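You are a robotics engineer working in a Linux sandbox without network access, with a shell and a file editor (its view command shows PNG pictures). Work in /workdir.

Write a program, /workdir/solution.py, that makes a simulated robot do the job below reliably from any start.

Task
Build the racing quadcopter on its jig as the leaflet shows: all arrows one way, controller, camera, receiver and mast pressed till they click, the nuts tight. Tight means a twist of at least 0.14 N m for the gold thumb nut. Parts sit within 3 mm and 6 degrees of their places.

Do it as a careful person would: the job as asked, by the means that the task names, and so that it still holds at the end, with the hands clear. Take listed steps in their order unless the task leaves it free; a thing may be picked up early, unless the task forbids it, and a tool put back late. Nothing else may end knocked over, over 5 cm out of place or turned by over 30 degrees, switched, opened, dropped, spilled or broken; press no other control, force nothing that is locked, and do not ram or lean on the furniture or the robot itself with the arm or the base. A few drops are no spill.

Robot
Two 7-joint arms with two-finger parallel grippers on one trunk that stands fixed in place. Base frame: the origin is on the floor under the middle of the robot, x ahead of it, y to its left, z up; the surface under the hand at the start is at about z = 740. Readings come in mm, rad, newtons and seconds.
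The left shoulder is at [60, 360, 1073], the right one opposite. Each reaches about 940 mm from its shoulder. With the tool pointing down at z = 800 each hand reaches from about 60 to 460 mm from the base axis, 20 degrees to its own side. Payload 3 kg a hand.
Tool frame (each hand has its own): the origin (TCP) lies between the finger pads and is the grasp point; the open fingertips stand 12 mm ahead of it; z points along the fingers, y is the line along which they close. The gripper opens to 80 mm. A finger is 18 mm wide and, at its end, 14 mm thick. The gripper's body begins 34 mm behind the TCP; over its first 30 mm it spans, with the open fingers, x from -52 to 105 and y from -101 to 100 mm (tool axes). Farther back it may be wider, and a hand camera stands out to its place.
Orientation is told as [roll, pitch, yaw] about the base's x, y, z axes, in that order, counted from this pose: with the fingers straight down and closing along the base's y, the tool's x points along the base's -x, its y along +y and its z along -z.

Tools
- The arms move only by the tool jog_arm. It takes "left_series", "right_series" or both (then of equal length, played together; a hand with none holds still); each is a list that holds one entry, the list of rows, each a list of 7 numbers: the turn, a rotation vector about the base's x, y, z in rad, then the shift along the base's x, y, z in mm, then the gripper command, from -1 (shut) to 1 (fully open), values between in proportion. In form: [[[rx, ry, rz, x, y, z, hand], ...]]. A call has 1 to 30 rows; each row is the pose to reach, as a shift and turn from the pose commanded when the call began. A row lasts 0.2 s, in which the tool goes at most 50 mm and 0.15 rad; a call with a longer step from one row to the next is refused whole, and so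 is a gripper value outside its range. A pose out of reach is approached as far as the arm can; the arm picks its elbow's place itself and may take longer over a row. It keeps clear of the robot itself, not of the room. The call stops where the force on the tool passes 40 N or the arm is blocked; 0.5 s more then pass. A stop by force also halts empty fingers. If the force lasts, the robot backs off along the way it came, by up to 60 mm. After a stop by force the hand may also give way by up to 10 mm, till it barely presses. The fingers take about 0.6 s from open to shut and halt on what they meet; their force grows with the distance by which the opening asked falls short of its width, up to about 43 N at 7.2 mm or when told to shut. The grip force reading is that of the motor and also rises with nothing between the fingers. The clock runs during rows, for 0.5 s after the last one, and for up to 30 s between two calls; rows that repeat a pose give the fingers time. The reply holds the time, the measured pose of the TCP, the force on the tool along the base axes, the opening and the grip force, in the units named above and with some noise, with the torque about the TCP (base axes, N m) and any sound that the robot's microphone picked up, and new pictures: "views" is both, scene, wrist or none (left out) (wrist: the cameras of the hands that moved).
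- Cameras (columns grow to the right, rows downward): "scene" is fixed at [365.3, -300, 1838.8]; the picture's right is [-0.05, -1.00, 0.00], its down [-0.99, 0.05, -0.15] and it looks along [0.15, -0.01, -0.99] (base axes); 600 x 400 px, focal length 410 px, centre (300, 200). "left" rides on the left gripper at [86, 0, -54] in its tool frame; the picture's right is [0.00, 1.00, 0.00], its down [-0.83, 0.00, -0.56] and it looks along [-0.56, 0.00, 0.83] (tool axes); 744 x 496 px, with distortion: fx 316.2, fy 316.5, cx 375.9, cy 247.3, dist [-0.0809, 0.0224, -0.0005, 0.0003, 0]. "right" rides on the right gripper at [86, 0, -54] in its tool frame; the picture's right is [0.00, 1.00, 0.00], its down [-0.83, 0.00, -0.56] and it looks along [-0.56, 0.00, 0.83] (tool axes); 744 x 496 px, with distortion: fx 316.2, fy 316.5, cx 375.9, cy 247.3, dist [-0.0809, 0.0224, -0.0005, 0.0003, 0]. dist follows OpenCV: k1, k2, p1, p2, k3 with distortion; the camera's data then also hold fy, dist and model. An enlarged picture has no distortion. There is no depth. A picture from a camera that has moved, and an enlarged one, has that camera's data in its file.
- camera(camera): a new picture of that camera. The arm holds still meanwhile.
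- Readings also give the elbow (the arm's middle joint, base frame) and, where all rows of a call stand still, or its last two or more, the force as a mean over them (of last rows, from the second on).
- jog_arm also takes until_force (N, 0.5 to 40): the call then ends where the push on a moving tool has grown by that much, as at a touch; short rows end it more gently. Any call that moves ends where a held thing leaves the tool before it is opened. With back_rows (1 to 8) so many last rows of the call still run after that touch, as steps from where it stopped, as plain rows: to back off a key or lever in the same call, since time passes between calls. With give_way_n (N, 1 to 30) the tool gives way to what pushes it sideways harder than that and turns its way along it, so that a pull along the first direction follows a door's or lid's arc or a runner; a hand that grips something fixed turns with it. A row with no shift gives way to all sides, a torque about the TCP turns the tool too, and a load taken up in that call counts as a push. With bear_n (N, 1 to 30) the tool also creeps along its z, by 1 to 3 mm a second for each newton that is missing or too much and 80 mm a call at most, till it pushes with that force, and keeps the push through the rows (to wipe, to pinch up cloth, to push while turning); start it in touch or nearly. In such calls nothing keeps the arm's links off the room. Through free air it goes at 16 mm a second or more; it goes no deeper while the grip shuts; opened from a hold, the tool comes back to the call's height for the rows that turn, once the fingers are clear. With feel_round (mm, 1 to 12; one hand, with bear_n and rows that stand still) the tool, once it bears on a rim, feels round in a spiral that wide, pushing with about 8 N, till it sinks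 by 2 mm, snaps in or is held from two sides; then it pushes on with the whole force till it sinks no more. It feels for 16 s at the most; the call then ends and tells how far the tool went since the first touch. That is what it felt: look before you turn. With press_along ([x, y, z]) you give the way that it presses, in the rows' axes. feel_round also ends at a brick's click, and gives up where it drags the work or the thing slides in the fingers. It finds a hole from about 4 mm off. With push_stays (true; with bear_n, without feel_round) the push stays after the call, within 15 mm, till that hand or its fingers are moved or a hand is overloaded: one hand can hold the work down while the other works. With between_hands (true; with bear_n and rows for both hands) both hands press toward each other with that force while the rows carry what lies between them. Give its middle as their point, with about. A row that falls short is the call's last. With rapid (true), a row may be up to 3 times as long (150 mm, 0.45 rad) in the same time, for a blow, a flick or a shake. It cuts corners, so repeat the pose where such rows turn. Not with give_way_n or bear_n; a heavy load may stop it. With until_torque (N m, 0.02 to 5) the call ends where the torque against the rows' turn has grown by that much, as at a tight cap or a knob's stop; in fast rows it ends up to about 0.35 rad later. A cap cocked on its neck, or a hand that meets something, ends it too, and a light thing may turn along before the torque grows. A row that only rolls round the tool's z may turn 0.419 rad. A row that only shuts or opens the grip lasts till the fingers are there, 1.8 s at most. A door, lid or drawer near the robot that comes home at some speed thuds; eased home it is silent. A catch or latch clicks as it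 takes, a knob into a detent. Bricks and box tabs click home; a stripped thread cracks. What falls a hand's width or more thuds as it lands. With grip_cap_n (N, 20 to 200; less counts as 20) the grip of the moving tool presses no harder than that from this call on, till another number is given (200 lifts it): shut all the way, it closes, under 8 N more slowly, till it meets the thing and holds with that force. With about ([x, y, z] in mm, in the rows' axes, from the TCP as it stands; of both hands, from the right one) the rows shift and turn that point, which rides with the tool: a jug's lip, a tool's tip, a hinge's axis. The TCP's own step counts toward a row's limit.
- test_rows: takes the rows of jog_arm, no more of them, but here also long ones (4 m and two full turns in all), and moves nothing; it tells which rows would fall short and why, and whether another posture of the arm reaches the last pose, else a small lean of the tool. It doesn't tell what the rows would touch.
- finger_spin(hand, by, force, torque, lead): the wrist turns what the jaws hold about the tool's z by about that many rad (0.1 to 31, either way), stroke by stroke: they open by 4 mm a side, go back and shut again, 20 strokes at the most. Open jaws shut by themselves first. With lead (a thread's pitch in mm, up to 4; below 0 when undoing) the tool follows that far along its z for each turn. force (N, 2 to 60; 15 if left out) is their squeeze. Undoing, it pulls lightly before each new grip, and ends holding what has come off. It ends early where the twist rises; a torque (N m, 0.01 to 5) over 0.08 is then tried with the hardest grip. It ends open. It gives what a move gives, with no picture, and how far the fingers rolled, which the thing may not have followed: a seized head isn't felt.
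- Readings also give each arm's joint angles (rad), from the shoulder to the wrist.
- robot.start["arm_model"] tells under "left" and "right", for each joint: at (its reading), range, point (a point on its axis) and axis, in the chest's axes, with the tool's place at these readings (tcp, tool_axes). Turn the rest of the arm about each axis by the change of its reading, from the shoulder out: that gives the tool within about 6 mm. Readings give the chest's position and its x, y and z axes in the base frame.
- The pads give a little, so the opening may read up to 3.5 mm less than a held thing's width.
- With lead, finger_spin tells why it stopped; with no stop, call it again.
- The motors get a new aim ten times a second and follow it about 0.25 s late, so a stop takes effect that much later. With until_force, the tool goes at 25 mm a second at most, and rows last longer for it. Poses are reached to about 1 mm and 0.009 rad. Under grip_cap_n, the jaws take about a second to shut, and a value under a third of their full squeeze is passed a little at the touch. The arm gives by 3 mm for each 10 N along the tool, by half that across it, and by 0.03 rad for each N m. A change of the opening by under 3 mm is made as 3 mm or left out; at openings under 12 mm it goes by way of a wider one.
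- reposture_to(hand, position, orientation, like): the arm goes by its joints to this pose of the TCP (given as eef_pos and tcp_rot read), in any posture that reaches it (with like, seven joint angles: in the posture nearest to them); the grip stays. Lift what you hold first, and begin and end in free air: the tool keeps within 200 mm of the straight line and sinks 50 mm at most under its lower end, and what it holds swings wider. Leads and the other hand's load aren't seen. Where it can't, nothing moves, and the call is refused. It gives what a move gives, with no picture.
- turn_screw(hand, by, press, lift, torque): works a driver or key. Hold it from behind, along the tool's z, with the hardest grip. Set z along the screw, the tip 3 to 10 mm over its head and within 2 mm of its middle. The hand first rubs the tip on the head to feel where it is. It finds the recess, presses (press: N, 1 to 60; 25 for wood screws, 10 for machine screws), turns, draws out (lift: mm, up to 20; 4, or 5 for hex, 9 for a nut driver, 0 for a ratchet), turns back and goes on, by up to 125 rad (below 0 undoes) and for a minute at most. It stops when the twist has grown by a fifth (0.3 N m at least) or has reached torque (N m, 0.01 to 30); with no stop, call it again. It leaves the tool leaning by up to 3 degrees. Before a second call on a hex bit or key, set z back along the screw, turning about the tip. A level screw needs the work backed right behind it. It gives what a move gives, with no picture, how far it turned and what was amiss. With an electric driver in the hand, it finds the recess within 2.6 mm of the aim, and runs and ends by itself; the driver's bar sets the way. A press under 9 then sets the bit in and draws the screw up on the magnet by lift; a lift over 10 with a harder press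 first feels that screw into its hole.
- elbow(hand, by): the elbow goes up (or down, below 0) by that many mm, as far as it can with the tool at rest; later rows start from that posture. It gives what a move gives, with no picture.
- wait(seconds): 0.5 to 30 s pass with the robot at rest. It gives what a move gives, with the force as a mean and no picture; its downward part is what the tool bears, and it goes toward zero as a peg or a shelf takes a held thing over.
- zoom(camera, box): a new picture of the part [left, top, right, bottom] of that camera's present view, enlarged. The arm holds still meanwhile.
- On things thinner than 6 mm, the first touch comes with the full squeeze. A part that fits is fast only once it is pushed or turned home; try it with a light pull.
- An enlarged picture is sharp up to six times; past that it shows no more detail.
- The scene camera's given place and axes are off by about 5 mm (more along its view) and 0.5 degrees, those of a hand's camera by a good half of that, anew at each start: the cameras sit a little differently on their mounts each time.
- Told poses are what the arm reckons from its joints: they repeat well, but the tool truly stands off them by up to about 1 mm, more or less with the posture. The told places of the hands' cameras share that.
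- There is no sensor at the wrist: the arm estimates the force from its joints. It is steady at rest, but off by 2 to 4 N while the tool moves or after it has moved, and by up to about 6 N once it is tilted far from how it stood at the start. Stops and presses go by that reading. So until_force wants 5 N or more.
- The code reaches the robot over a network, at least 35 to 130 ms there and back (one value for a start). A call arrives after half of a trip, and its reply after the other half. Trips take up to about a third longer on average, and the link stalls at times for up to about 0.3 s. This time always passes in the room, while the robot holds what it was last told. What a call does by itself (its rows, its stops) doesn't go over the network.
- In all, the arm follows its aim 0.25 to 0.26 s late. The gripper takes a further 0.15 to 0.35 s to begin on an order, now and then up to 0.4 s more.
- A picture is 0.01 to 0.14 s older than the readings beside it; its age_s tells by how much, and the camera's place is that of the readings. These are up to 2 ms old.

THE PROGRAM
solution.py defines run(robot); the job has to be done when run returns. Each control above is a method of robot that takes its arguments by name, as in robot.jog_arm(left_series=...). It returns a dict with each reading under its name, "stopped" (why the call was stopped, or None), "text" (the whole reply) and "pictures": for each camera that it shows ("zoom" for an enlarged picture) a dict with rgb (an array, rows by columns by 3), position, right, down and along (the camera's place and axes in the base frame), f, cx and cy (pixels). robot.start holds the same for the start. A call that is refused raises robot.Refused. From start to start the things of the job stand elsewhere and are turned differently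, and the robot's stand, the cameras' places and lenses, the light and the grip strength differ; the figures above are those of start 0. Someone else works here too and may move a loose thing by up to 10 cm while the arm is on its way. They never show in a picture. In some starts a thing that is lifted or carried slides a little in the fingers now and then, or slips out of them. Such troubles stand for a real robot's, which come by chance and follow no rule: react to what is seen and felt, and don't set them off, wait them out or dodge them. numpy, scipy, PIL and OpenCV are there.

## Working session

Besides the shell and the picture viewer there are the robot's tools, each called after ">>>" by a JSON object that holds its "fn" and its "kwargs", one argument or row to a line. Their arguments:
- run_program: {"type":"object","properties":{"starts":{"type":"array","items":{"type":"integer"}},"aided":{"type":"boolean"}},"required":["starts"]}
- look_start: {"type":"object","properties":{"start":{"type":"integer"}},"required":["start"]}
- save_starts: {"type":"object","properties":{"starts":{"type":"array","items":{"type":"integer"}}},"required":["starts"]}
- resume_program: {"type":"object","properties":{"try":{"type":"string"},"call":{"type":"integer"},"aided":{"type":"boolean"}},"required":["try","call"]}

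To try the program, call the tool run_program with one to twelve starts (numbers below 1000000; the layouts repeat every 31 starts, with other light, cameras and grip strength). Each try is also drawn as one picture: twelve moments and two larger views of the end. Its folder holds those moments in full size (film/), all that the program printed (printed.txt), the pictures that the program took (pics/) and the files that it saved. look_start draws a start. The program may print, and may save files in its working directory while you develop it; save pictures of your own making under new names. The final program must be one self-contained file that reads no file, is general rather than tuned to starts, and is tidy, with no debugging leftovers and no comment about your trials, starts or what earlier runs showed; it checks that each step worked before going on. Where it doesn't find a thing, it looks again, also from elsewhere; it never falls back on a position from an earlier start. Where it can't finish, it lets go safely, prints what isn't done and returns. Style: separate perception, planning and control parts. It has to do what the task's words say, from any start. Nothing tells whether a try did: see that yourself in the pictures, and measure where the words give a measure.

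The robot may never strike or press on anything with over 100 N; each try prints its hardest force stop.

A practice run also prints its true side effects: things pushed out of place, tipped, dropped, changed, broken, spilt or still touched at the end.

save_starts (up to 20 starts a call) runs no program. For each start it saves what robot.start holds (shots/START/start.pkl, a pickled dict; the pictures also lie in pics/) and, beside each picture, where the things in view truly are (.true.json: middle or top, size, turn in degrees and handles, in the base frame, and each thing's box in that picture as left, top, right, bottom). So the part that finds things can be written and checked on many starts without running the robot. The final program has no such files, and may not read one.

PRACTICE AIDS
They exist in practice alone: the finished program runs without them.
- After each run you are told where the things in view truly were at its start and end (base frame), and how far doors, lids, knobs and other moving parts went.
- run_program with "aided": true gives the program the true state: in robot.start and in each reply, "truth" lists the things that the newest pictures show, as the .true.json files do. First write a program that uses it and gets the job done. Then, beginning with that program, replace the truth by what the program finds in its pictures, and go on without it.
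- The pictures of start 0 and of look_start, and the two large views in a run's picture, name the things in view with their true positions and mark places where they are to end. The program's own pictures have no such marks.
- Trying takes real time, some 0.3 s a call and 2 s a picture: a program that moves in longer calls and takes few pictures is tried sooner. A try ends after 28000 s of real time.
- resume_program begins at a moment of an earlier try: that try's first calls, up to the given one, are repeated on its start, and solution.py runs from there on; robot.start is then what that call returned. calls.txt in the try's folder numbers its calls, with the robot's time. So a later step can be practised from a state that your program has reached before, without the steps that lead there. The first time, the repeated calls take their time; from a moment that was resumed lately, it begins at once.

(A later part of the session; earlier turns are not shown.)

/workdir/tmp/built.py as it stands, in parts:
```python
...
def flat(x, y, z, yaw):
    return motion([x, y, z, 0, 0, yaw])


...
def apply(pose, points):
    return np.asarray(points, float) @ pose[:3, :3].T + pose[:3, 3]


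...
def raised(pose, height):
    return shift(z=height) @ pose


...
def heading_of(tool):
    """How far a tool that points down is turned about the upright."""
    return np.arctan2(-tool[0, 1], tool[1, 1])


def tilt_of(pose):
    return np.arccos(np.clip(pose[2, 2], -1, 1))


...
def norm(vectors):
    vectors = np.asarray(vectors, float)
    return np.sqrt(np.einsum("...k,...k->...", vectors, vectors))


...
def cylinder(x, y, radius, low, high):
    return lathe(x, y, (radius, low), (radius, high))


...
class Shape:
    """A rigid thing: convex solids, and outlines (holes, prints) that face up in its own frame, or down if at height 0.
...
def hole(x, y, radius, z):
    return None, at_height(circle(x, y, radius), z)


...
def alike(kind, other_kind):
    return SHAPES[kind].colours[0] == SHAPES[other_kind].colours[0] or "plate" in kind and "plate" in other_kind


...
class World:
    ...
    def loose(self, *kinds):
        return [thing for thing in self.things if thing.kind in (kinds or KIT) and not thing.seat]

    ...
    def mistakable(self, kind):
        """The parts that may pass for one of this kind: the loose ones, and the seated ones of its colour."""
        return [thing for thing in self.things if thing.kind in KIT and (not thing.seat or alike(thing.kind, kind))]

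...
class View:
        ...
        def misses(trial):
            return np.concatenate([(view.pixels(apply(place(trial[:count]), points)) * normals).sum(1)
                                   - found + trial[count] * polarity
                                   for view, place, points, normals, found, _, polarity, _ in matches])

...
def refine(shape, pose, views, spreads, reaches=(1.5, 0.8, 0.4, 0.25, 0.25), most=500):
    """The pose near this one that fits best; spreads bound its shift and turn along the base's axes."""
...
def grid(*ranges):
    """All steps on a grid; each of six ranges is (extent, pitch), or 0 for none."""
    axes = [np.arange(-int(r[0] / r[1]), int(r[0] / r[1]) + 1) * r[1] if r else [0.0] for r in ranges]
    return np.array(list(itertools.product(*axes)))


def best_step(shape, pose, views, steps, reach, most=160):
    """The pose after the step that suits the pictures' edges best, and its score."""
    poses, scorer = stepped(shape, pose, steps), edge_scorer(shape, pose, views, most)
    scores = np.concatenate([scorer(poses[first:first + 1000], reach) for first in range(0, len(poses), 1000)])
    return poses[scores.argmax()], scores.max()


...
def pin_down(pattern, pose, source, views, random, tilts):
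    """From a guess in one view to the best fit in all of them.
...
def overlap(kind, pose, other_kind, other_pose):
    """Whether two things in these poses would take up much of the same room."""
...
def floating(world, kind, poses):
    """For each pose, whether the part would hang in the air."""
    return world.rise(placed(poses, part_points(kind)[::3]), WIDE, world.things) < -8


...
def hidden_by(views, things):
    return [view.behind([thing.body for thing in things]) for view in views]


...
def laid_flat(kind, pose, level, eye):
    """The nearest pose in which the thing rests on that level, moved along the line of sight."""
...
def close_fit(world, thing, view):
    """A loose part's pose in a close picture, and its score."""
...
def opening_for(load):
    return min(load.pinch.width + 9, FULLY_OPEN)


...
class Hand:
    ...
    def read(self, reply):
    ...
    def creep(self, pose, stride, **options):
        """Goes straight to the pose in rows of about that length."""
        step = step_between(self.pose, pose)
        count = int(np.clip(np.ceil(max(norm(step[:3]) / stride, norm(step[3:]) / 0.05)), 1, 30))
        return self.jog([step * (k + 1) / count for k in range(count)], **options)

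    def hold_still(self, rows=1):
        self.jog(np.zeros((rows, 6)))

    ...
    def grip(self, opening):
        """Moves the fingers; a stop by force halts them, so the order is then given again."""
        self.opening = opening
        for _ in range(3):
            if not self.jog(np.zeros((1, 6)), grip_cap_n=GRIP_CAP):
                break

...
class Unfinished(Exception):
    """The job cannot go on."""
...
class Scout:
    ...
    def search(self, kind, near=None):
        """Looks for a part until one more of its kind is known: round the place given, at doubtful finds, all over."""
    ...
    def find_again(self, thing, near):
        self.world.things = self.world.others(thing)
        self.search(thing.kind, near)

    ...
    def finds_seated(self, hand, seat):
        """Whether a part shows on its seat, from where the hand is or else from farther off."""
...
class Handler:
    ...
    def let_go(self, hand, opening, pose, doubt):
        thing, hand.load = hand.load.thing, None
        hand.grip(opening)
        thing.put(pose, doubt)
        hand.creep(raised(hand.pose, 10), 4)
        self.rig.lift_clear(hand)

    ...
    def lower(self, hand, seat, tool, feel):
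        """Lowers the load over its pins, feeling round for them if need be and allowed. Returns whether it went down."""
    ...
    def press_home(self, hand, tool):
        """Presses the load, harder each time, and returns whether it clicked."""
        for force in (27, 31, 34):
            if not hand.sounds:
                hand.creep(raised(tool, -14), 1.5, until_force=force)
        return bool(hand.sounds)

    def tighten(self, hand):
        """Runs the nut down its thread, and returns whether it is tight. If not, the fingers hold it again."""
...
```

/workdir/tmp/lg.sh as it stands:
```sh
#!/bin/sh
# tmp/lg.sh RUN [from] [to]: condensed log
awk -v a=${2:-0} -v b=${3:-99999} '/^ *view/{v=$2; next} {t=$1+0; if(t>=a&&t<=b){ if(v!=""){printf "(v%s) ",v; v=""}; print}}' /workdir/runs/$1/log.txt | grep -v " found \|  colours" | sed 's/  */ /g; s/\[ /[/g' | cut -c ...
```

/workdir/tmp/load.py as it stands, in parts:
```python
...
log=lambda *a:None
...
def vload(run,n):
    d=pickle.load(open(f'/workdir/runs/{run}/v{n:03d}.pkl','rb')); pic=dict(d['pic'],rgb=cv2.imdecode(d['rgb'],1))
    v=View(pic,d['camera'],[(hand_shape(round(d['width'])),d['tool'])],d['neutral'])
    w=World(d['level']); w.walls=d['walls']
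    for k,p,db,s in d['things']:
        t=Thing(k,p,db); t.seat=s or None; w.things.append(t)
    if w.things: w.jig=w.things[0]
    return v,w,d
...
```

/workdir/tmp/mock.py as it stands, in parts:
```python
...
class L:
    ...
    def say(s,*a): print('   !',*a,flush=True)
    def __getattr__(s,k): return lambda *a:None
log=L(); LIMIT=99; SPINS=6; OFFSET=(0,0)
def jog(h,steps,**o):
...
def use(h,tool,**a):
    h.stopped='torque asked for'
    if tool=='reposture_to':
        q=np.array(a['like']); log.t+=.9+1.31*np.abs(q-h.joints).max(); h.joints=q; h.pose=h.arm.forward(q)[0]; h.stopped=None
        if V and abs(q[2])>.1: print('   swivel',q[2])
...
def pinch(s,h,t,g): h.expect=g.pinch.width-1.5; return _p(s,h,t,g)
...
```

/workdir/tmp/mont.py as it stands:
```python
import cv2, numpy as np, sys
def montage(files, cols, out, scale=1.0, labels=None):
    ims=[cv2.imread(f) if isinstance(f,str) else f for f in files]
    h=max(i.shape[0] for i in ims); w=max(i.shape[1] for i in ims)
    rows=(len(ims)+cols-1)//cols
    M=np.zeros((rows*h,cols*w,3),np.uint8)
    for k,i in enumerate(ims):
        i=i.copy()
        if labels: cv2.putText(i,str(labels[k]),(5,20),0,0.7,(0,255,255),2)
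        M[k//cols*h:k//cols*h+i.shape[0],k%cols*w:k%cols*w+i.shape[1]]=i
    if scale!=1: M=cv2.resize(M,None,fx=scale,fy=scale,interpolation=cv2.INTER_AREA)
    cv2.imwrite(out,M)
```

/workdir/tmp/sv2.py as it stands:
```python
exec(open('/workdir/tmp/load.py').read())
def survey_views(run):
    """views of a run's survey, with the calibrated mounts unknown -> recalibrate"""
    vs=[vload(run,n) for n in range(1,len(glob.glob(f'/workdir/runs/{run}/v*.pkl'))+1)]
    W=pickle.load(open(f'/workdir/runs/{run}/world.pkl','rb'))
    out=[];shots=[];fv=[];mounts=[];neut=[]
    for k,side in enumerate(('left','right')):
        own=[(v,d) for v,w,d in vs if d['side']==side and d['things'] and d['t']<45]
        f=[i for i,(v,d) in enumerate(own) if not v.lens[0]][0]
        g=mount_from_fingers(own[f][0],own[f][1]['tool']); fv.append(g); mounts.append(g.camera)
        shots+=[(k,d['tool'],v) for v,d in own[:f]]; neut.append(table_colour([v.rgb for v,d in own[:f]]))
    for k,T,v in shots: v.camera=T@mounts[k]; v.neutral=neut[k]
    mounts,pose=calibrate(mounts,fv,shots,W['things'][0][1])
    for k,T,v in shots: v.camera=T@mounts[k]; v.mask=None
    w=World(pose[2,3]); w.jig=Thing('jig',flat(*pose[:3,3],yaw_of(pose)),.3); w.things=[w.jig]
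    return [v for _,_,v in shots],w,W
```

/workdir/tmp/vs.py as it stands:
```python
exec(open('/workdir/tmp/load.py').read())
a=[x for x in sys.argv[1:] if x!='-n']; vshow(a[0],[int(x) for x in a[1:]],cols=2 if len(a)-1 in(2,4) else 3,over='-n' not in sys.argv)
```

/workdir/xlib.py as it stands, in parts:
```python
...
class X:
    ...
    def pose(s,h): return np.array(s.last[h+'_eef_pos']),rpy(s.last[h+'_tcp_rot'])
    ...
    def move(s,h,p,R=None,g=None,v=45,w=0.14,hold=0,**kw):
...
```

View /workdir/tmp/o.png

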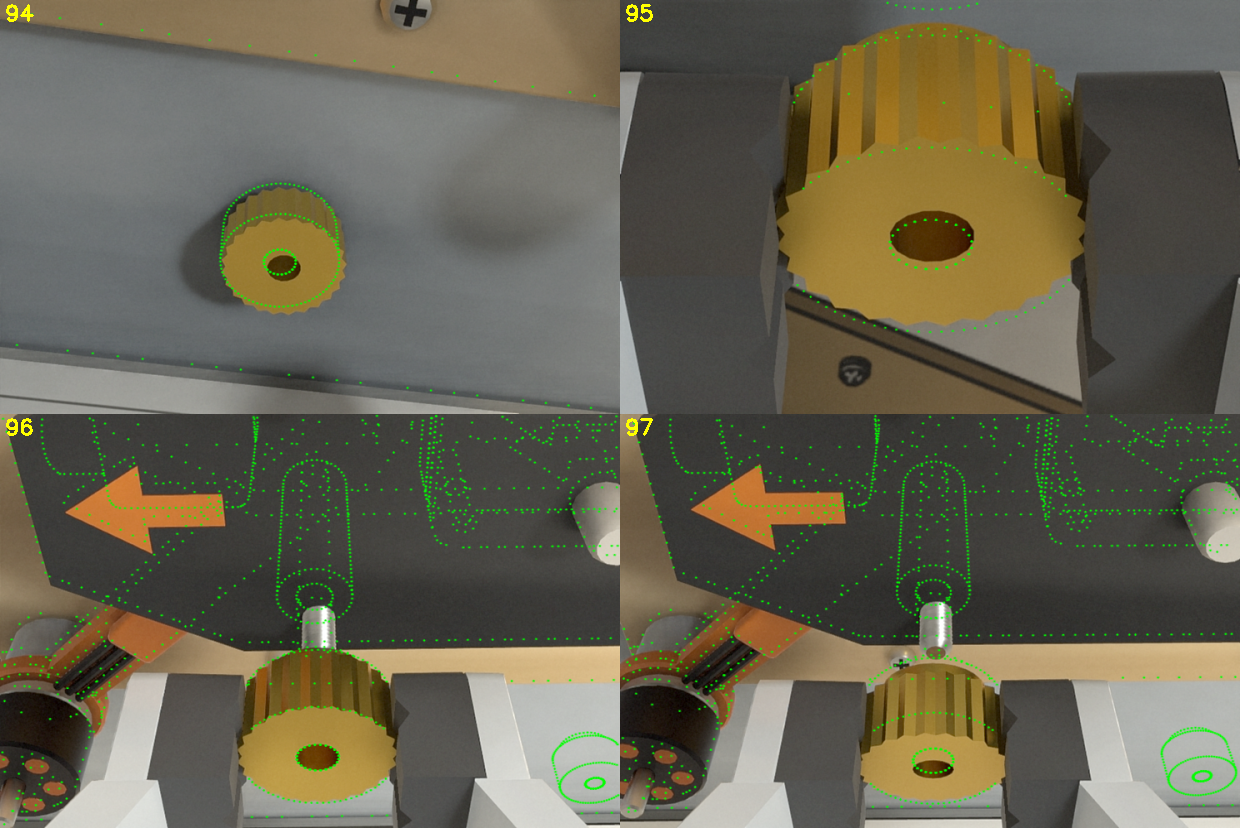

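```bash
cd /workdir && export OMP_NUM_THREADS=1 && cat > tmp/d12.py <<'E'
exec(open('/workdir/tmp/load.py').read())
import re
cases=[]
for s in (155,156,157,158,159,160,161,165):
    r=f'029_start{s}'; n=None; k=0
    for l in open(f'runs/{r}/log.txt'):
        m=re.match(r'\s*view (\d+)',l)
        if m: n=int(m[1])
        if 'inspect nut' in l and k<3:
            v,w,d=vload(r,n); th=min(w.loose('nut'),key=lambda t:norm(t.middle-d['tool'][:3,3]))
            if abs(th.low[2]-w.level)<1.5 and float(l.split()[3])>.6: cases.append((v,w,th)); k+=1
print(len(cases))
for R,hr,H,k in [(10.1,2.7,12,1),(10,2.7,12,3),(10.1,2.8,12,3),(10.1,2.9,12,3),(10.2,2.8,12,3),(10.2,2.9,12,3),(10.3,2.8,12,3),(10.3,2.9,12,3),(10.2,2.85,12,1),(10.2,2.85,12,2)]:
    sh=Shape([("yellow", cylinder(0, 0, R, 3, H)), (None, cylinder(0, 0, 7.3, 0, 3))],[hole(0, 0, hr, z) for z in (H, 0)]*k)
    out=[]
    for v,w,th in cases:
        rough=best_step(sh,th.pose,[v],grid((6,1.2),(6,1.2),0,0,0,0),.7)[0]
        f=refine(sh,rough,[v],[3,3,2.5,.1,.1,.1],(1.5,1,.6,.4,.3),300)
        g=refine(sh,laid_flat('nut',f.pose,w.level,v.eye),[v],[2,2,.15,.001,.001,.1],(1.5,.8,.4,.3),300)
        out.append((f.score,g.score,f.pose[2,3]-w.level,tilt_of(f.pose)/DEG))
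    out=np.array(out); print(R,hr,H,k,out.mean(0),out.std(0))
E
python3 tmp/d12.py
```

```text
24
10.1 2.7 12 1 [0.86 0.77 1.66 1.18] [0.02 0.04 0.39 1.07]
10 2.7 12 3 [0.88 0.74 2.23 1.01] [0.02 0.04 0.43 1.37]
10.1 2.8 12 3 [0.88 0.82 1.07 1.18] [0.02 0.03 0.47 1.22]
10.1 2.9 12 3 [0.86 0.83 0.43 1.21] [0.02 0.03 0.62 1.02]
10.2 2.8 12 3 [0.89 0.86 0.54 1.41] [0.02 0.03 0.56 1.27]
10.2 2.9 12 3 [ 0.87  0.85 -0.08  1.47] [0.02 0.03 0.76 1.14]
10.3 2.8 12 3 [0.89 0.87 0.01 1.46] [0.02 0.03 0.69 0.92]
10.3 2.9 12 3 [ 0.88  0.84 -0.55  1.57] [0.02 0.03 0.85 0.93]
10.2 2.85 12 1 [0.86 0.83 0.57 1.6 ] [0.02 0.03 0.61 1.28]
10.2 2.85 12 2 [0.87 0.85 0.34 1.43] [0.02 0.03 0.65 1.02]
```

```bash
cd /workdir && export OMP_NUM_THREADS=1 && python3 - <<'E'
import sys; sys.path.insert(0,'tmp'); from sub import sub
sub('b_','cylinder(0, 0, 10, 3, 12)','cylinder(0, 0, 10.3, 3, 12)')
sub('b_','[hole(0, 0, 2.7, z) for z in (12, 0)] * 3','[hole(0, 0, 2.8, z) for z in (12, 0)] * 3')
E
cat > tmp/d13.py <<'E'
exec(open('/workdir/tmp/load.py').read())
import re,collections
res=collections.defaultdict(list)
for s in (155,156,157,158,159,160,161,165):
    r=f'029_start{s}'; n=None
    for l in open(f'runs/{r}/log.txt'):
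        m=re.match(r'\s*view (\d+)',l)
        if m: n=int(m[1])
        m=re.search(r'inspect ([a-z ]+) ([\d.]+)',l)
        if m and float(m[2])>.6 and len(res[m[1]])<10:
            v,w,d=vload(r,n); th=min(w.loose(m[1]),key=lambda t:norm(t.middle-d['tool'][:3,3])); sh=SHAPES[m[1]]; th.shape=sh
            if abs(th.low[2]-w.level)>1.5: continue
            p,_=close_fit(w,th,v)
            f=refine(sh,p,[v],[3,3,2.5,.1,.1,.1],(2.5,1.5,1,.6,.4,.3),300)
            g=refine(sh,laid_flat(m[1],f.pose,w.level,v.eye),[v],[2,2,.15,.001,.001,.1],(1.5,.8,.4,.3),300)
            res[m[1]].append((f.score,g.score,(apply(f.pose,sh.middle)-apply(g.pose,sh.middle))[2]))
for k,o in res.items():
    if o: print(k,len(o),np.mean(o,0),np.std(o,0))
E
python3 tmp/d13.py; W=170 tmp/lg.sh 029_start154 895 960 | head -30;  W=170 tmp/lg.sh 029_start164 0 1400 | grep "nut\|stroke\|blocked\|stock" | grep -v "close\|held" | head -50
```

```text
bottom plate 10 [0.86 0.74 1.21] [0.03 0.23 2.29]
orange arm 10 [0.86 0.86 0.23] [0.05 0.04 0.25]
white arm 10 [0.86 0.86 0.14] [0.03 0.02 0.21]
deck plate 10 [0.8  0.56 2.78] [0.05 0.25 3.59]
power board 10 [0.95 0.95 0.14] [0.02 0.02 0.08]
controller 8 [0.95 0.95 0.15] [0.02 0.02 0.09]
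receiver 10 [ 0.91  0.91 -0.03] [0.01 0.02 0.24]
camera 10 [0.95 0.93 0.12] [0.02 0.04 0.23]
standoff 10 [ 0.91  0.91 -0.12] [0.03 0.03 0.17]
top plate 8 [0.96 0.64 2.85] [0.02 0.35 3.28]
nut 10 [ 0.89  0.86 -0.07] [0.01 0.02 0.74]
mast 10 [0.89 0.89 0.16] [0.06 0.05 0.2 ]
(v106) 896.6 down [0.41 -0.05 0.98 0.06 -0.05 0.11] [-1.5 -2.9 6.4]
(v107) 900.2 build 0.71 [1.55 -0.45 0.6 -0.01 -0. 0.11]
 900.2 seated? standoff 0.89 [-0.13 0.2 0.98 -0.14 -0.08 0.83]
 900.2 SEATED standoff
(v108) 905.8 close top plate 0.94 0.39 8.1
 905.8 inspect top plate 0.94 [0.96 -0.12 0.79 -0.68 -0.01 0.12]
 907.0 take top plate right direct [-25. 0. 2.] 1.82 [641.93 114.48 762.66] -1 8 654
 911.8 bumped top plate [-0.03 0.32 2.14]
(v109) 912.7 stock gone [] missing []
(v110) 916.0 close top plate 0.95 0.35 8.2
 916.0 inspect top plate 0.95 [0.23 0.18 0.47 0.13 0. -0.07]
 917.3 take top plate right direct [-25. 0. 2.] 3.27 [642.16 114.6 762.77] -2 8 654
 922.6 bumped top plate [-0.46 0.5 2.13]
(v111) 923.5 stock gone [] missing []
 923.5 blocked top plate [615. 111. 757.] []
 32.0 missing Counter({'nut': 1}) [('jig', array([650., -220., 752.])), ('leaflet', array([1034., 524., 873.])), ('leaflet', array([913., -220., 873.])), ('rack', array([
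(v12) 52.5 stock gone [] missing ['nut']
(v14) 60.4 stock gone [] missing ['nut']
 60.4 blocked standoff [772. -122. 746.] ['bottom plate']
(v21) 102.6 stock gone [] missing ['standoff']
 137.2 tidy nut [927. -481. 746.]
 137.2 blocked nut [927. -481. 746.] []
 169.9 stroke nut [927. -481. 746.] [-114. -4. 0.] 26 685
 194.7 find again nut [813. -485. 746.]
(v35) 204.6 stock gone [] missing ['camera', 'nut']
(v37) 213.6 stock gone [] missing ['nut']
(v44) 239.5 stock gone [] missing ['nut']
(v46) 253.2 stock gone [] missing ['nut']
(v53) 277.8 stock gone [] missing ['nut']
(v55) 292.1 stock gone [] missing ['nut']
(v61) 326.2 stock gone [] missing ['nut']
(v95) 622.6 stock gone ['nut'] missing ['receiver', 'nut']
 622.6 tidy nut [804. -480. 757.]
 629.7 inspect nut 0.3 [6.98 -6.69 6.16 -87.93 -111.04 -19.52]
 629.7 not there nut [804. -480. 757.]
 629.7 find again nut [804. -480. 757.]
(v99) 640.1 stock gone [] missing ['nut']
(v101) 653.9 stock gone [] missing ['nut']
(v108) 719.2 stock gone [] missing ['camera']
 940.7 inspect nut 0.87 [0.95 2.66 2.49 0.36 -0.73 1.12]
 942.1 take nut right direct [0. 0. 8.] 0.0 [777.49 -488.02 757.14] 0 -88 648
 959.5 no entry nut 10.4
1140.0 SEATED nut
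1146.0 inspect nut 0.88 [0.07 2.07 3.17 0.17 0.22 0.28]
1147.3 take nut right direct [0. 0. 8.] 0.0 [578.93 -570.03 757.55] 0 -69 485
1163.5 no entry nut 10.7
1345.1 SEATED nut
1352.2 inspect nut 0.72 [18.63 -2.09 -14.9 0. -0.01 -0.48]
1352.2 blocked nut [851. -516. 749.] []
```

```bash
cd /workdir && export OMP_NUM_THREADS=1 && W=150 tmp/lg.sh 029_start164 590 730 | head -40; grep "found nut" runs/029_start164/log.txt | cut -c1-80 | head -40;  python3 tmp/vs.py 029_start154 108 109 110 111
```

```text
(v92) 605.7 set down receiver [593.6 -423.5 739.87] -15 180
 610.9 find again receiver [595. -415. 748.]
(v95) 622.6 stock gone ['nut'] missing ['receiver', 'nut']
 622.6 tidy nut [804. -480. 757.]
(v96) 629.7 close nut 0.25 0.19 38.7
 629.7 close nut 0.42 0.13 103.7
 629.7 inspect nut 0.3 [6.98 -6.69 6.16 -87.93 -111.04 -19.52]
 629.7 not there nut [804. -480. 757.]
 629.7 find again nut [804. -480. 757.]
(v99) 640.1 stock gone [] missing ['nut']
(v101) 653.9 stock gone [] missing ['nut']
(v102) 658.7 close receiver 0.93 0.92 0.7
 658.7 close receiver 0.59 0.54 174.0
 658.7 inspect receiver 0.92 [0.61 -0.21 0.03 0.02 -0. -0.53]
 660.1 take receiver right direct [0 0 9] 0.0 [599.91 -423.09 755.85] 0 -88 468
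 665.0 gripped 18.6 18.8
(v103) 666.9 held receiver 0.91 [-0.05 0.15 -0.12 -0.12 -0.52 -0.06] 0.9 [-0.03 0.16 -0.14 -0.17 -0.54 -0.08]
(v104) 672.7 held receiver 0.81 [0.26 -0.01 -0.13 0.01 0.02 -0.03] 0.81 [0.77 0.01 -0.65 -0.07 -0.27 -0.03]
 672.7 build 0.81 [1.24 0.23 0.19 0.02 0.01 0.19]
 678.0 down [0.4 -0.1 1.11 -0.05 -0.13 0.01] [-1. -2.7 8.1]
 680.9 pressed [0.6 0.2 0.01 -0.28 -0.24 -0.05] [0.5 -0.7 4.9] snap
 683.6 SEATED receiver
(v105) 692.0 close camera 0.97 0.95 90.3
 692.0 close camera 0.61 0.59 91.6
 692.0 inspect camera 0.95 [-0.31 0.05 0.58 0.02 -0.01 1.43]
 692.0 close nut 0.9 0.72 0.5
 692.0 close nut 0.55 0.54 175.5
 693.7 take camera right skew [1. -0. 11.] 3.0 [826.6 -486.62 756.72] 0 -90 697
 699.2 gripped 31.5 32.3
 704.8 set down camera [719.21 -403.33 749.37] 0 -90
 710.5 find again camera [715. -415. 749.]
(v108) 719.2 stock gone [] missing ['camera']
(v109) 724.2 close camera 0.97 0.93 90.4
 724.2 close camera 0.59 0.56 92.6
 724.2 inspect camera 0.93 [0.49 0.37 0.62 0.01 -0.01 0.09]
 725.8 take camera right relay [4. 0. 14.] 1.68 [714.88 -418.55 756.29] -26 42 536
  32.0 found nut [ 579. -572.  746.] 0.84 0
  32.0 found nut [ 777. -491.  746.] 0.83 0
  32.0 found nut [ 851. -520.  746.] 0.8 0
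  32.0 found nut [ 882. -477.  813.] 0.51 2
  32.0 found nut [ 898. -479.  793.] 0.5 3
  52.5 found nut [ 929. -478.  762.] 0.48 40
  52.5 found nut [ 934. -477.  757.] 0.48 35
  60.4 found nut [ 927. -481.  745.] 0.56 47
 204.6 found nut [ 817. -481.  746.] 0.5 64
 204.6 found nut [ 815. -480.  750.] 0.52 58
 213.6 found nut [ 818. -485.  764.] 0.44 7
 213.6 found nut [ 819. -485.  764.] 0.43 1
 239.5 found nut [ 818. -479.  764.] 0.39 38
 239.5 found nut [ 823. -488.  761.] 0.44 19
 253.2 found nut [ 817. -484.  767.] 0.44 0
 253.2 found nut [ 816. -481.  747.] 0.48 68
 277.8 found nut [ 826. -485.  761.] 0.43 18
 277.8 found nut [ 826. -484.  761.] 0.41 7
 292.1 found nut [ 816. -482.  746.] 0.48 68
 292.1 found nut [ 821. -480.  755.] 0.4 0
 326.2 found nut [628. -40. 758.] 0.16 180
 326.2 found nut [ 555. -537.  770.] 0.79 0
 622.6 found nut [ 804. -480.  757.] 0.55 41
 640.1 found nut [ 585. -565.  755.] 0.49 33
 640.1 found nut [ 822. -485.  764.] 0.43 0
 653.9 found nut [ 833. -516.  761.] 0.79 0
```

View /workdir/tmp/o.png

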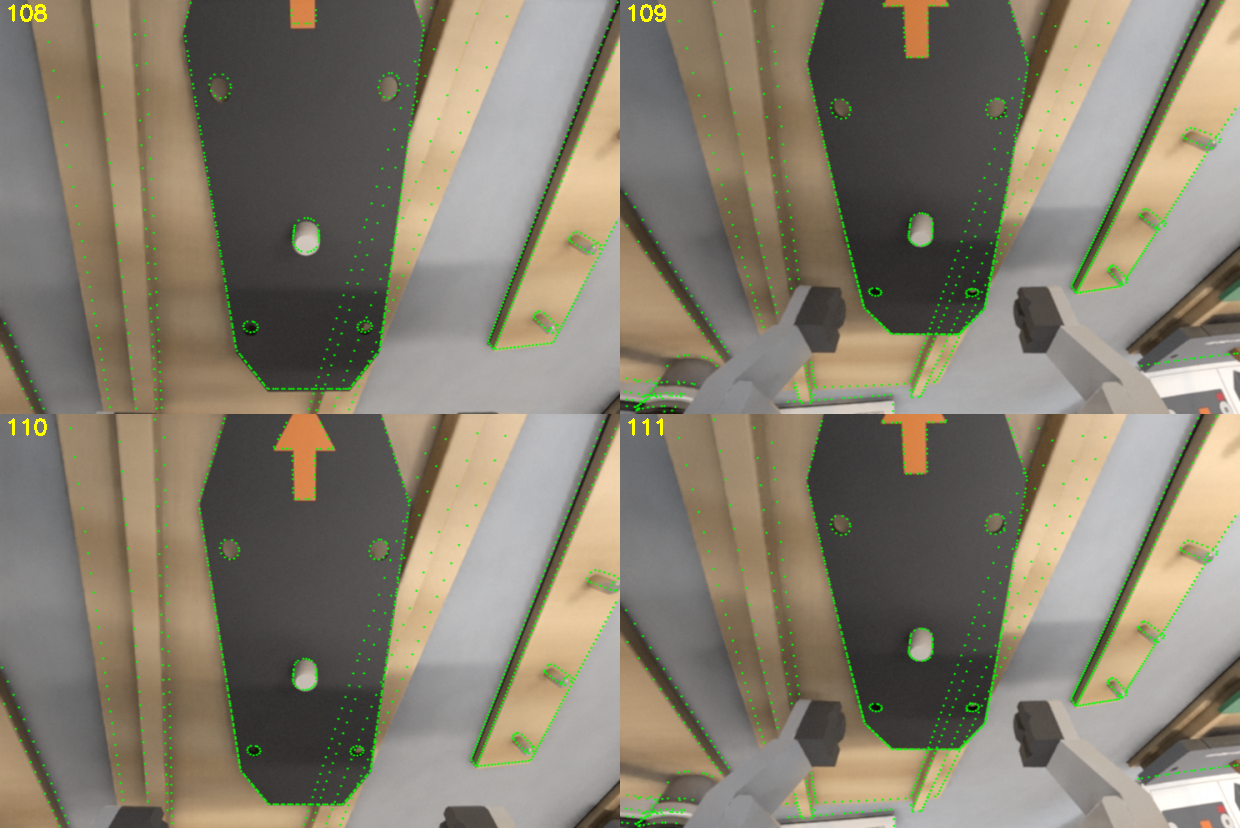

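```bash
cd /workdir && python3 - <<'E'
import sys,re; sys.path.insert(0,'tmp'); from sub import sub
def cut(f,a,b,new=''):
    import os
    p='/workdir/src/'+[x for x in os.listdir('/workdir/src') if x.startswith(f)][0]
    s=open(p).read(); i=s.index(a); j=s.index(b,i); open(p,'w').write(s[:i]+new+s[j:])
# nuts
sub('m_','NUT_TORQUE, NUT_LEAD, SPINS = 0.22, 0.8, 6','NUT_TORQUE, NUT_LEAD, SPINS = 0.22, 0.8, 4\nNUT_GRIP = 15.5  # how high over a nut\'s underside the tool stands to spin it')
cut('m_','    def tighten(','    def fit(','''    def tighten(self, hand, opening, home):
        """Lets the nut go on its stud, centres the fingers on it and runs it down. Returns whether it stayed on the stud.

        The hand never lifts a nut that it has spun, as the whole build would come along.
        """
        load, hand.load = hand.load, None
        x, y, height = (hand.pose @ load.hold)[:3, 3]
        tool = flat(x, y, height + NUT_GRIP, heading_of(hand.pose)) @ TOOL_DOWN
        for _ in range(3):
            hand.grip(opening)
            hand.creep(tool, 3)
            hand.grip(0.0)
            log("  nut", hand.width, hand.pose[:3, 3] - home[:3, 3])  #dev
            if abs(hand.width - load.pinch.width) > 3.5:
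                return False
            for _ in range(SPINS):
                hand.use("finger_spin", by=25, force=15, torque=NUT_TORQUE, lead=NUT_LEAD)
                log("  spun", hand.pose[:3, 3] - home[:3, 3], hand.stopped)  #dev
                if hand.stopped:
                    break
            if SPINS < 3: return True  #dev
            if "torque asked for" in (hand.stopped or ""):
                return True
            log.say("not tight", hand.stopped)  #dev
            tool[2, 3] = np.clip(hand.pose[2, 3], home[2, 3] + NUT_GRIP, height + NUT_GRIP)
        print("A nut may not be tight.")
        return True

''')
sub('m_','''                if seat.fastening is None or (self.press_home(hand, tool) if seat.fastening == "click" else self.tighten(hand)):
                    self.let_go(hand, opening, home, 0.0)
                    if seat.fastening or self.scout.finds_seated(hand, seat):
                        thing.seat = seat
                        return log("SEATED", seat.kind)  #dev
                    else:
                        log.say("not seated", seat.kind)  #dev
                        self.scout.find_again(thing, thing.middle)
                    return None
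''','''                if seat.fastening != "click" or self.press_home(hand, tool):
                    return self.leave_on_seat(hand, seat, opening)
''')
sub('m_','''    def fit(self, hand, seat):''','''    def leave_on_seat(self, hand, seat, opening):
        """Lets go of a part that has gone down its pins, and makes sure that it sits there."""
        thing, home = hand.load.thing, self.world.jig.pose @ seat.pose
        seated = seat.fastening != "thread" or self.tighten(hand, opening, home)
        self.let_go(hand, thing, opening, home, 0.0)
        if seated and (seat.fastening or self.scout.finds_seated(hand, seat)):
            thing.seat = seat
            log("SEATED", seat.kind)  #dev
        else:
            log.say("not seated", seat.kind)  #dev
            self.scout.find_again(thing, thing.middle)

    def fit(self, hand, seat):''')
sub('m_','''    def let_go(self, hand, opening, pose, doubt):
        thing, hand.load = hand.load.thing, None
''','''    def let_go(self, hand, thing, opening, pose, doubt):
        hand.load = None
''')
sub('m_','self.let_go(hand, opening_for(load), rest, 2.0)','self.let_go(hand, thing, opening_for(load), rest, 2.0)')
sub('m_','''            if self.lower(hand, seat, tool, number > 0):
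                if seat.fastening != "click" or self.press_home(hand, tool):
                    return self.leave_on_seat(hand, seat, opening)
''','''            if self.lower(hand, seat, tool, number > 0) and (seat.fastening != "click" or self.press_home(hand, tool)):
                return self.leave_on_seat(hand, seat, opening)
''')
# bump
sub('m_','if hand.pose[2, 3] > height + 2:','if hand.pose[2, 3] > height + 2 + 1.5 * feel:')
# misses by place
sub('c_','self.hints, self.misses, self.random = [], Counter(), ','self.hints, self.misses, self.random = [], [], ')
sub('c_','''    def in_work_area(''','''    def misses_at(self, thing, pinch):
        """How often a pinch of this sort has failed on a part where it lies now."""
        return sum((kind, other.axis, other.width) == (thing.kind, pinch.axis, pinch.width) and norm(place - thing.middle) < 25
                   for kind, other, place in self.misses)

    def in_work_area(''')
sub('i_','misses = world.misses[thing.kind, pinch.axis, pinch.width]','misses = world.misses_at(thing, pinch)')
sub('m_','self.world.misses[thing.kind, move.grasp.pinch.axis, move.grasp.pinch.width] += 1','self.world.misses.append((thing.kind, move.grasp.pinch, thing.middle))')
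# phantoms
sub('f_','''        own = hidden_by(views, [thing for thing in world.things if thing.seat and "plate" not in kind and alike(thing.kind, kind)])
        for _ in range(2):
''','''        for _ in range(2):
            own = hidden_by(views, [thing for thing in world.mistakable(kind) if "plate" not in kind and alike(thing.kind, kind)])
''')
sub('e_','''        unusual = patterns''','''        elif not tumbled and floating(world, kind, entry.pose[None])[0]:
            entry = max(pin_down(pattern, pose, view, views, world.random, [0]), entry._replace(score=entry.score - 0.1),
                        key=lambda option: option.score)
        unusual = patterns''')
sub('l_','''        thing.put(pose, 0.4)
        for other in self.world.loose():
            if other.doubt > 1 and''','''        thing.put(pose, 0.4)
        for other in self.world.loose():
            if other is not thing and other.kind == thing.kind and overlap(thing.kind, pose, other.kind, other.pose):
                self.world.things.remove(other)
            elif other.doubt > 1 and''')
sub('l_','''                    pose, score = close_fit(self.world, other, view)
                    if score > SURE + 0.1:
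                        other.put(pose, 0.8)''','''                    other_pose, score = close_fit(self.world, other, view)
                    if score > SURE + 0.1:
                        other.put(other_pose, 0.8)''')
# knocks
sub('l_','''        self.working = self.hands["left"]
''','''        self.working, self.knocks = self.hands["left"], 0
''')
sub('l_','''        if stopped:
            hand.hold_still(3)
''','''        if stopped:
            self.knocks += "force" in (hand.stopped or "")
            hand.hold_still(3)
            hand.go(raised(hand.pose, 15))
            if self.knocks > 3:
                raise Unfinished("something that cannot be made out is in the hand's way")
''')
E
sed -i 's/SPINS=6; OFFSET=(0,0)//; s/LIMIT=99; $/LIMIT=99/' dev.py; grep -n LIMIT dev.py; grep -n "misses" tmp/mock.py | head -3; sed -n 1,200p tmp/ev.py | head -40
```

```text
5:import devlog; log=devlog.Log(); LIMIT=99
"""score the detector on saved surveys: python3 tmp/ev.py [-v] [-s] layouts"""
exec(open('/workdir/tmp/sv2.py').read())
def run_of(n):
    return [r.split('/')[-1] for r in sorted(glob.glob('/workdir/runs/0[1-9]*_start*')) if int(r.split('start')[1])%31==n and os.path.exists(r+'/world.pkl') and int(r.split('/')[-1][:3])>15][int(os.environ.get('K',0))]
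def truth_of(n,W):
    out=[]
    lists=[W.get('truth') or []]+[next(v for v in json.load(open(f)).values() if isinstance(v,list) and v and isinstance(v[0],dict)) for f in glob.glob(f'/workdir/shots/{n}/pics/*.true.json')]
    for t in sum(lists,[]):
        if t['name'] in NAMES and 'centre' in t and not any(o['name']==t['name'] and norm(np.subtract(o['centre'],t['centre']))<8 for o in out): out.append(t)
    return out
def compare(w,truth):
    notes=[]; used=set()
    for t in truth:
        k=NAMES[t['name']]; c=[x for x in w.loose(k) if x not in used]
        x=min(c,key=lambda x:norm(x.middle-t['centre']),default=None)
        if x is None or norm(x.middle-t['centre'])>25: notes.append(f"MISS {k} {t['centre']} tilt{t['tilt']}"); continue
        used.add(x); d=norm(x.middle-t['centre']); dt=abs(tilt_of(x.pose)/DEG-t['tilt']); dy=abs(wrap(yaw_of(x.pose)-t['yaw']*DEG))/DEG if k not in ROUND else 0
        if k=='standoff': dt=min(dt,abs(180-dt))
        if d>7 or dt>8 or dy>10: notes.append(f"OFF {k} {t['centre']} d{d:.0f} tilt{dt:.0f} yaw{dy:.0f}")
    for x in w.loose():
        if x not in used and x.kind!='nut': notes.append(f'EXTRA {x.kind} {x.middle.round()}')
    if w.missing('nut'): notes.append(f"nuts-{w.missing('nut')}")
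    notes+=[f'no {k}' for k in ('rack','peg strip') if not any(x.kind==k for x in w.things)]
    return notes
if __name__=='__main__':
  if '-v' in sys.argv: log=print
  for n in [int(a) for a in sys.argv[1:] if a[0]!='-']:
    try: run_of(n)
    except IndexError: continue
    vs,w,W=survey_views(run_of(n)); t0=time.time(); find_everything(w,vs)
    print(n,f'{time.time()-t0:.0f}s',compare(w,truth_of(n,W)),[(h.kind,round(h.score,2)) for h in w.hints if w.missing(h.kind)],flush=True)
```

```bash
cd /workdir && export OMP_NUM_THREADS=1 && (python3 tmp/ev.py $(seq 0 15) > tmp/e1.txt 2>&1 & python3 tmp/ev.py $(seq 16 30) > tmp/e2.txt 2>&1; wait); cat tmp/e1.txt tmp/e2.txt | cut -c1-220; K=-1 python3 tmp/ev.py 9 | cut -c1-250;  K=-2 python3 tmp/ev.py 9 | cut -c1-250
```

```text
0 10s ['OFF bottom plate [865.0, 10.0, 773.0] d9 tilt16 yaw0', 'nuts-1'] []
1 11s [] []
2 11s [] []
3 11s [] []
4 12s [] []
5 12s [] []
6 14s [] []
7 17s [] []
8 15s [] []
9 15s ['OFF bottom plate [759.0, -4.0, 781.0] d16 tilt0 yaw0', 'nuts-1'] []
10 13s ['OFF standoff [726.0, 248.0, 749.0] d4 tilt12 yaw0', 'OFF top plate [853.0, 219.0, 752.0] d7 tilt7 yaw0'] []
11 11s ['MISS power board [934.0, -501.0, 744.0] tilt0'] [('power board', 0.5), ('power board', 0.5)]
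12 13s [] []
13 16s [] []
14 12s [] []
15 12s [] []
16 13s [] []
17 11s [] []
18 12s [] []
19 12s ['OFF camera [852.0, -437.0, 749.0] d2 tilt0 yaw16'] []
20 13s ['EXTRA standoff [347. -23. 755.]'] []
21 14s [] []
22 15s [] []
23 14s [] []
24 14s [] []
25 13s [] []
26 14s [] []
27 11s ['OFF orange arm [426.0, -328.0, 757.0] d9 tilt0 yaw0'] []
28 13s ['OFF orange arm [474.0, -167.0, 757.0] d8 tilt0 yaw0'] []
29 14s ['OFF camera [543.0, -276.0, 749.0] d4 tilt90 yaw1'] []
30 13s [] []
9 10s ['nuts-1'] []
9 11s ['nuts-1'] []
```

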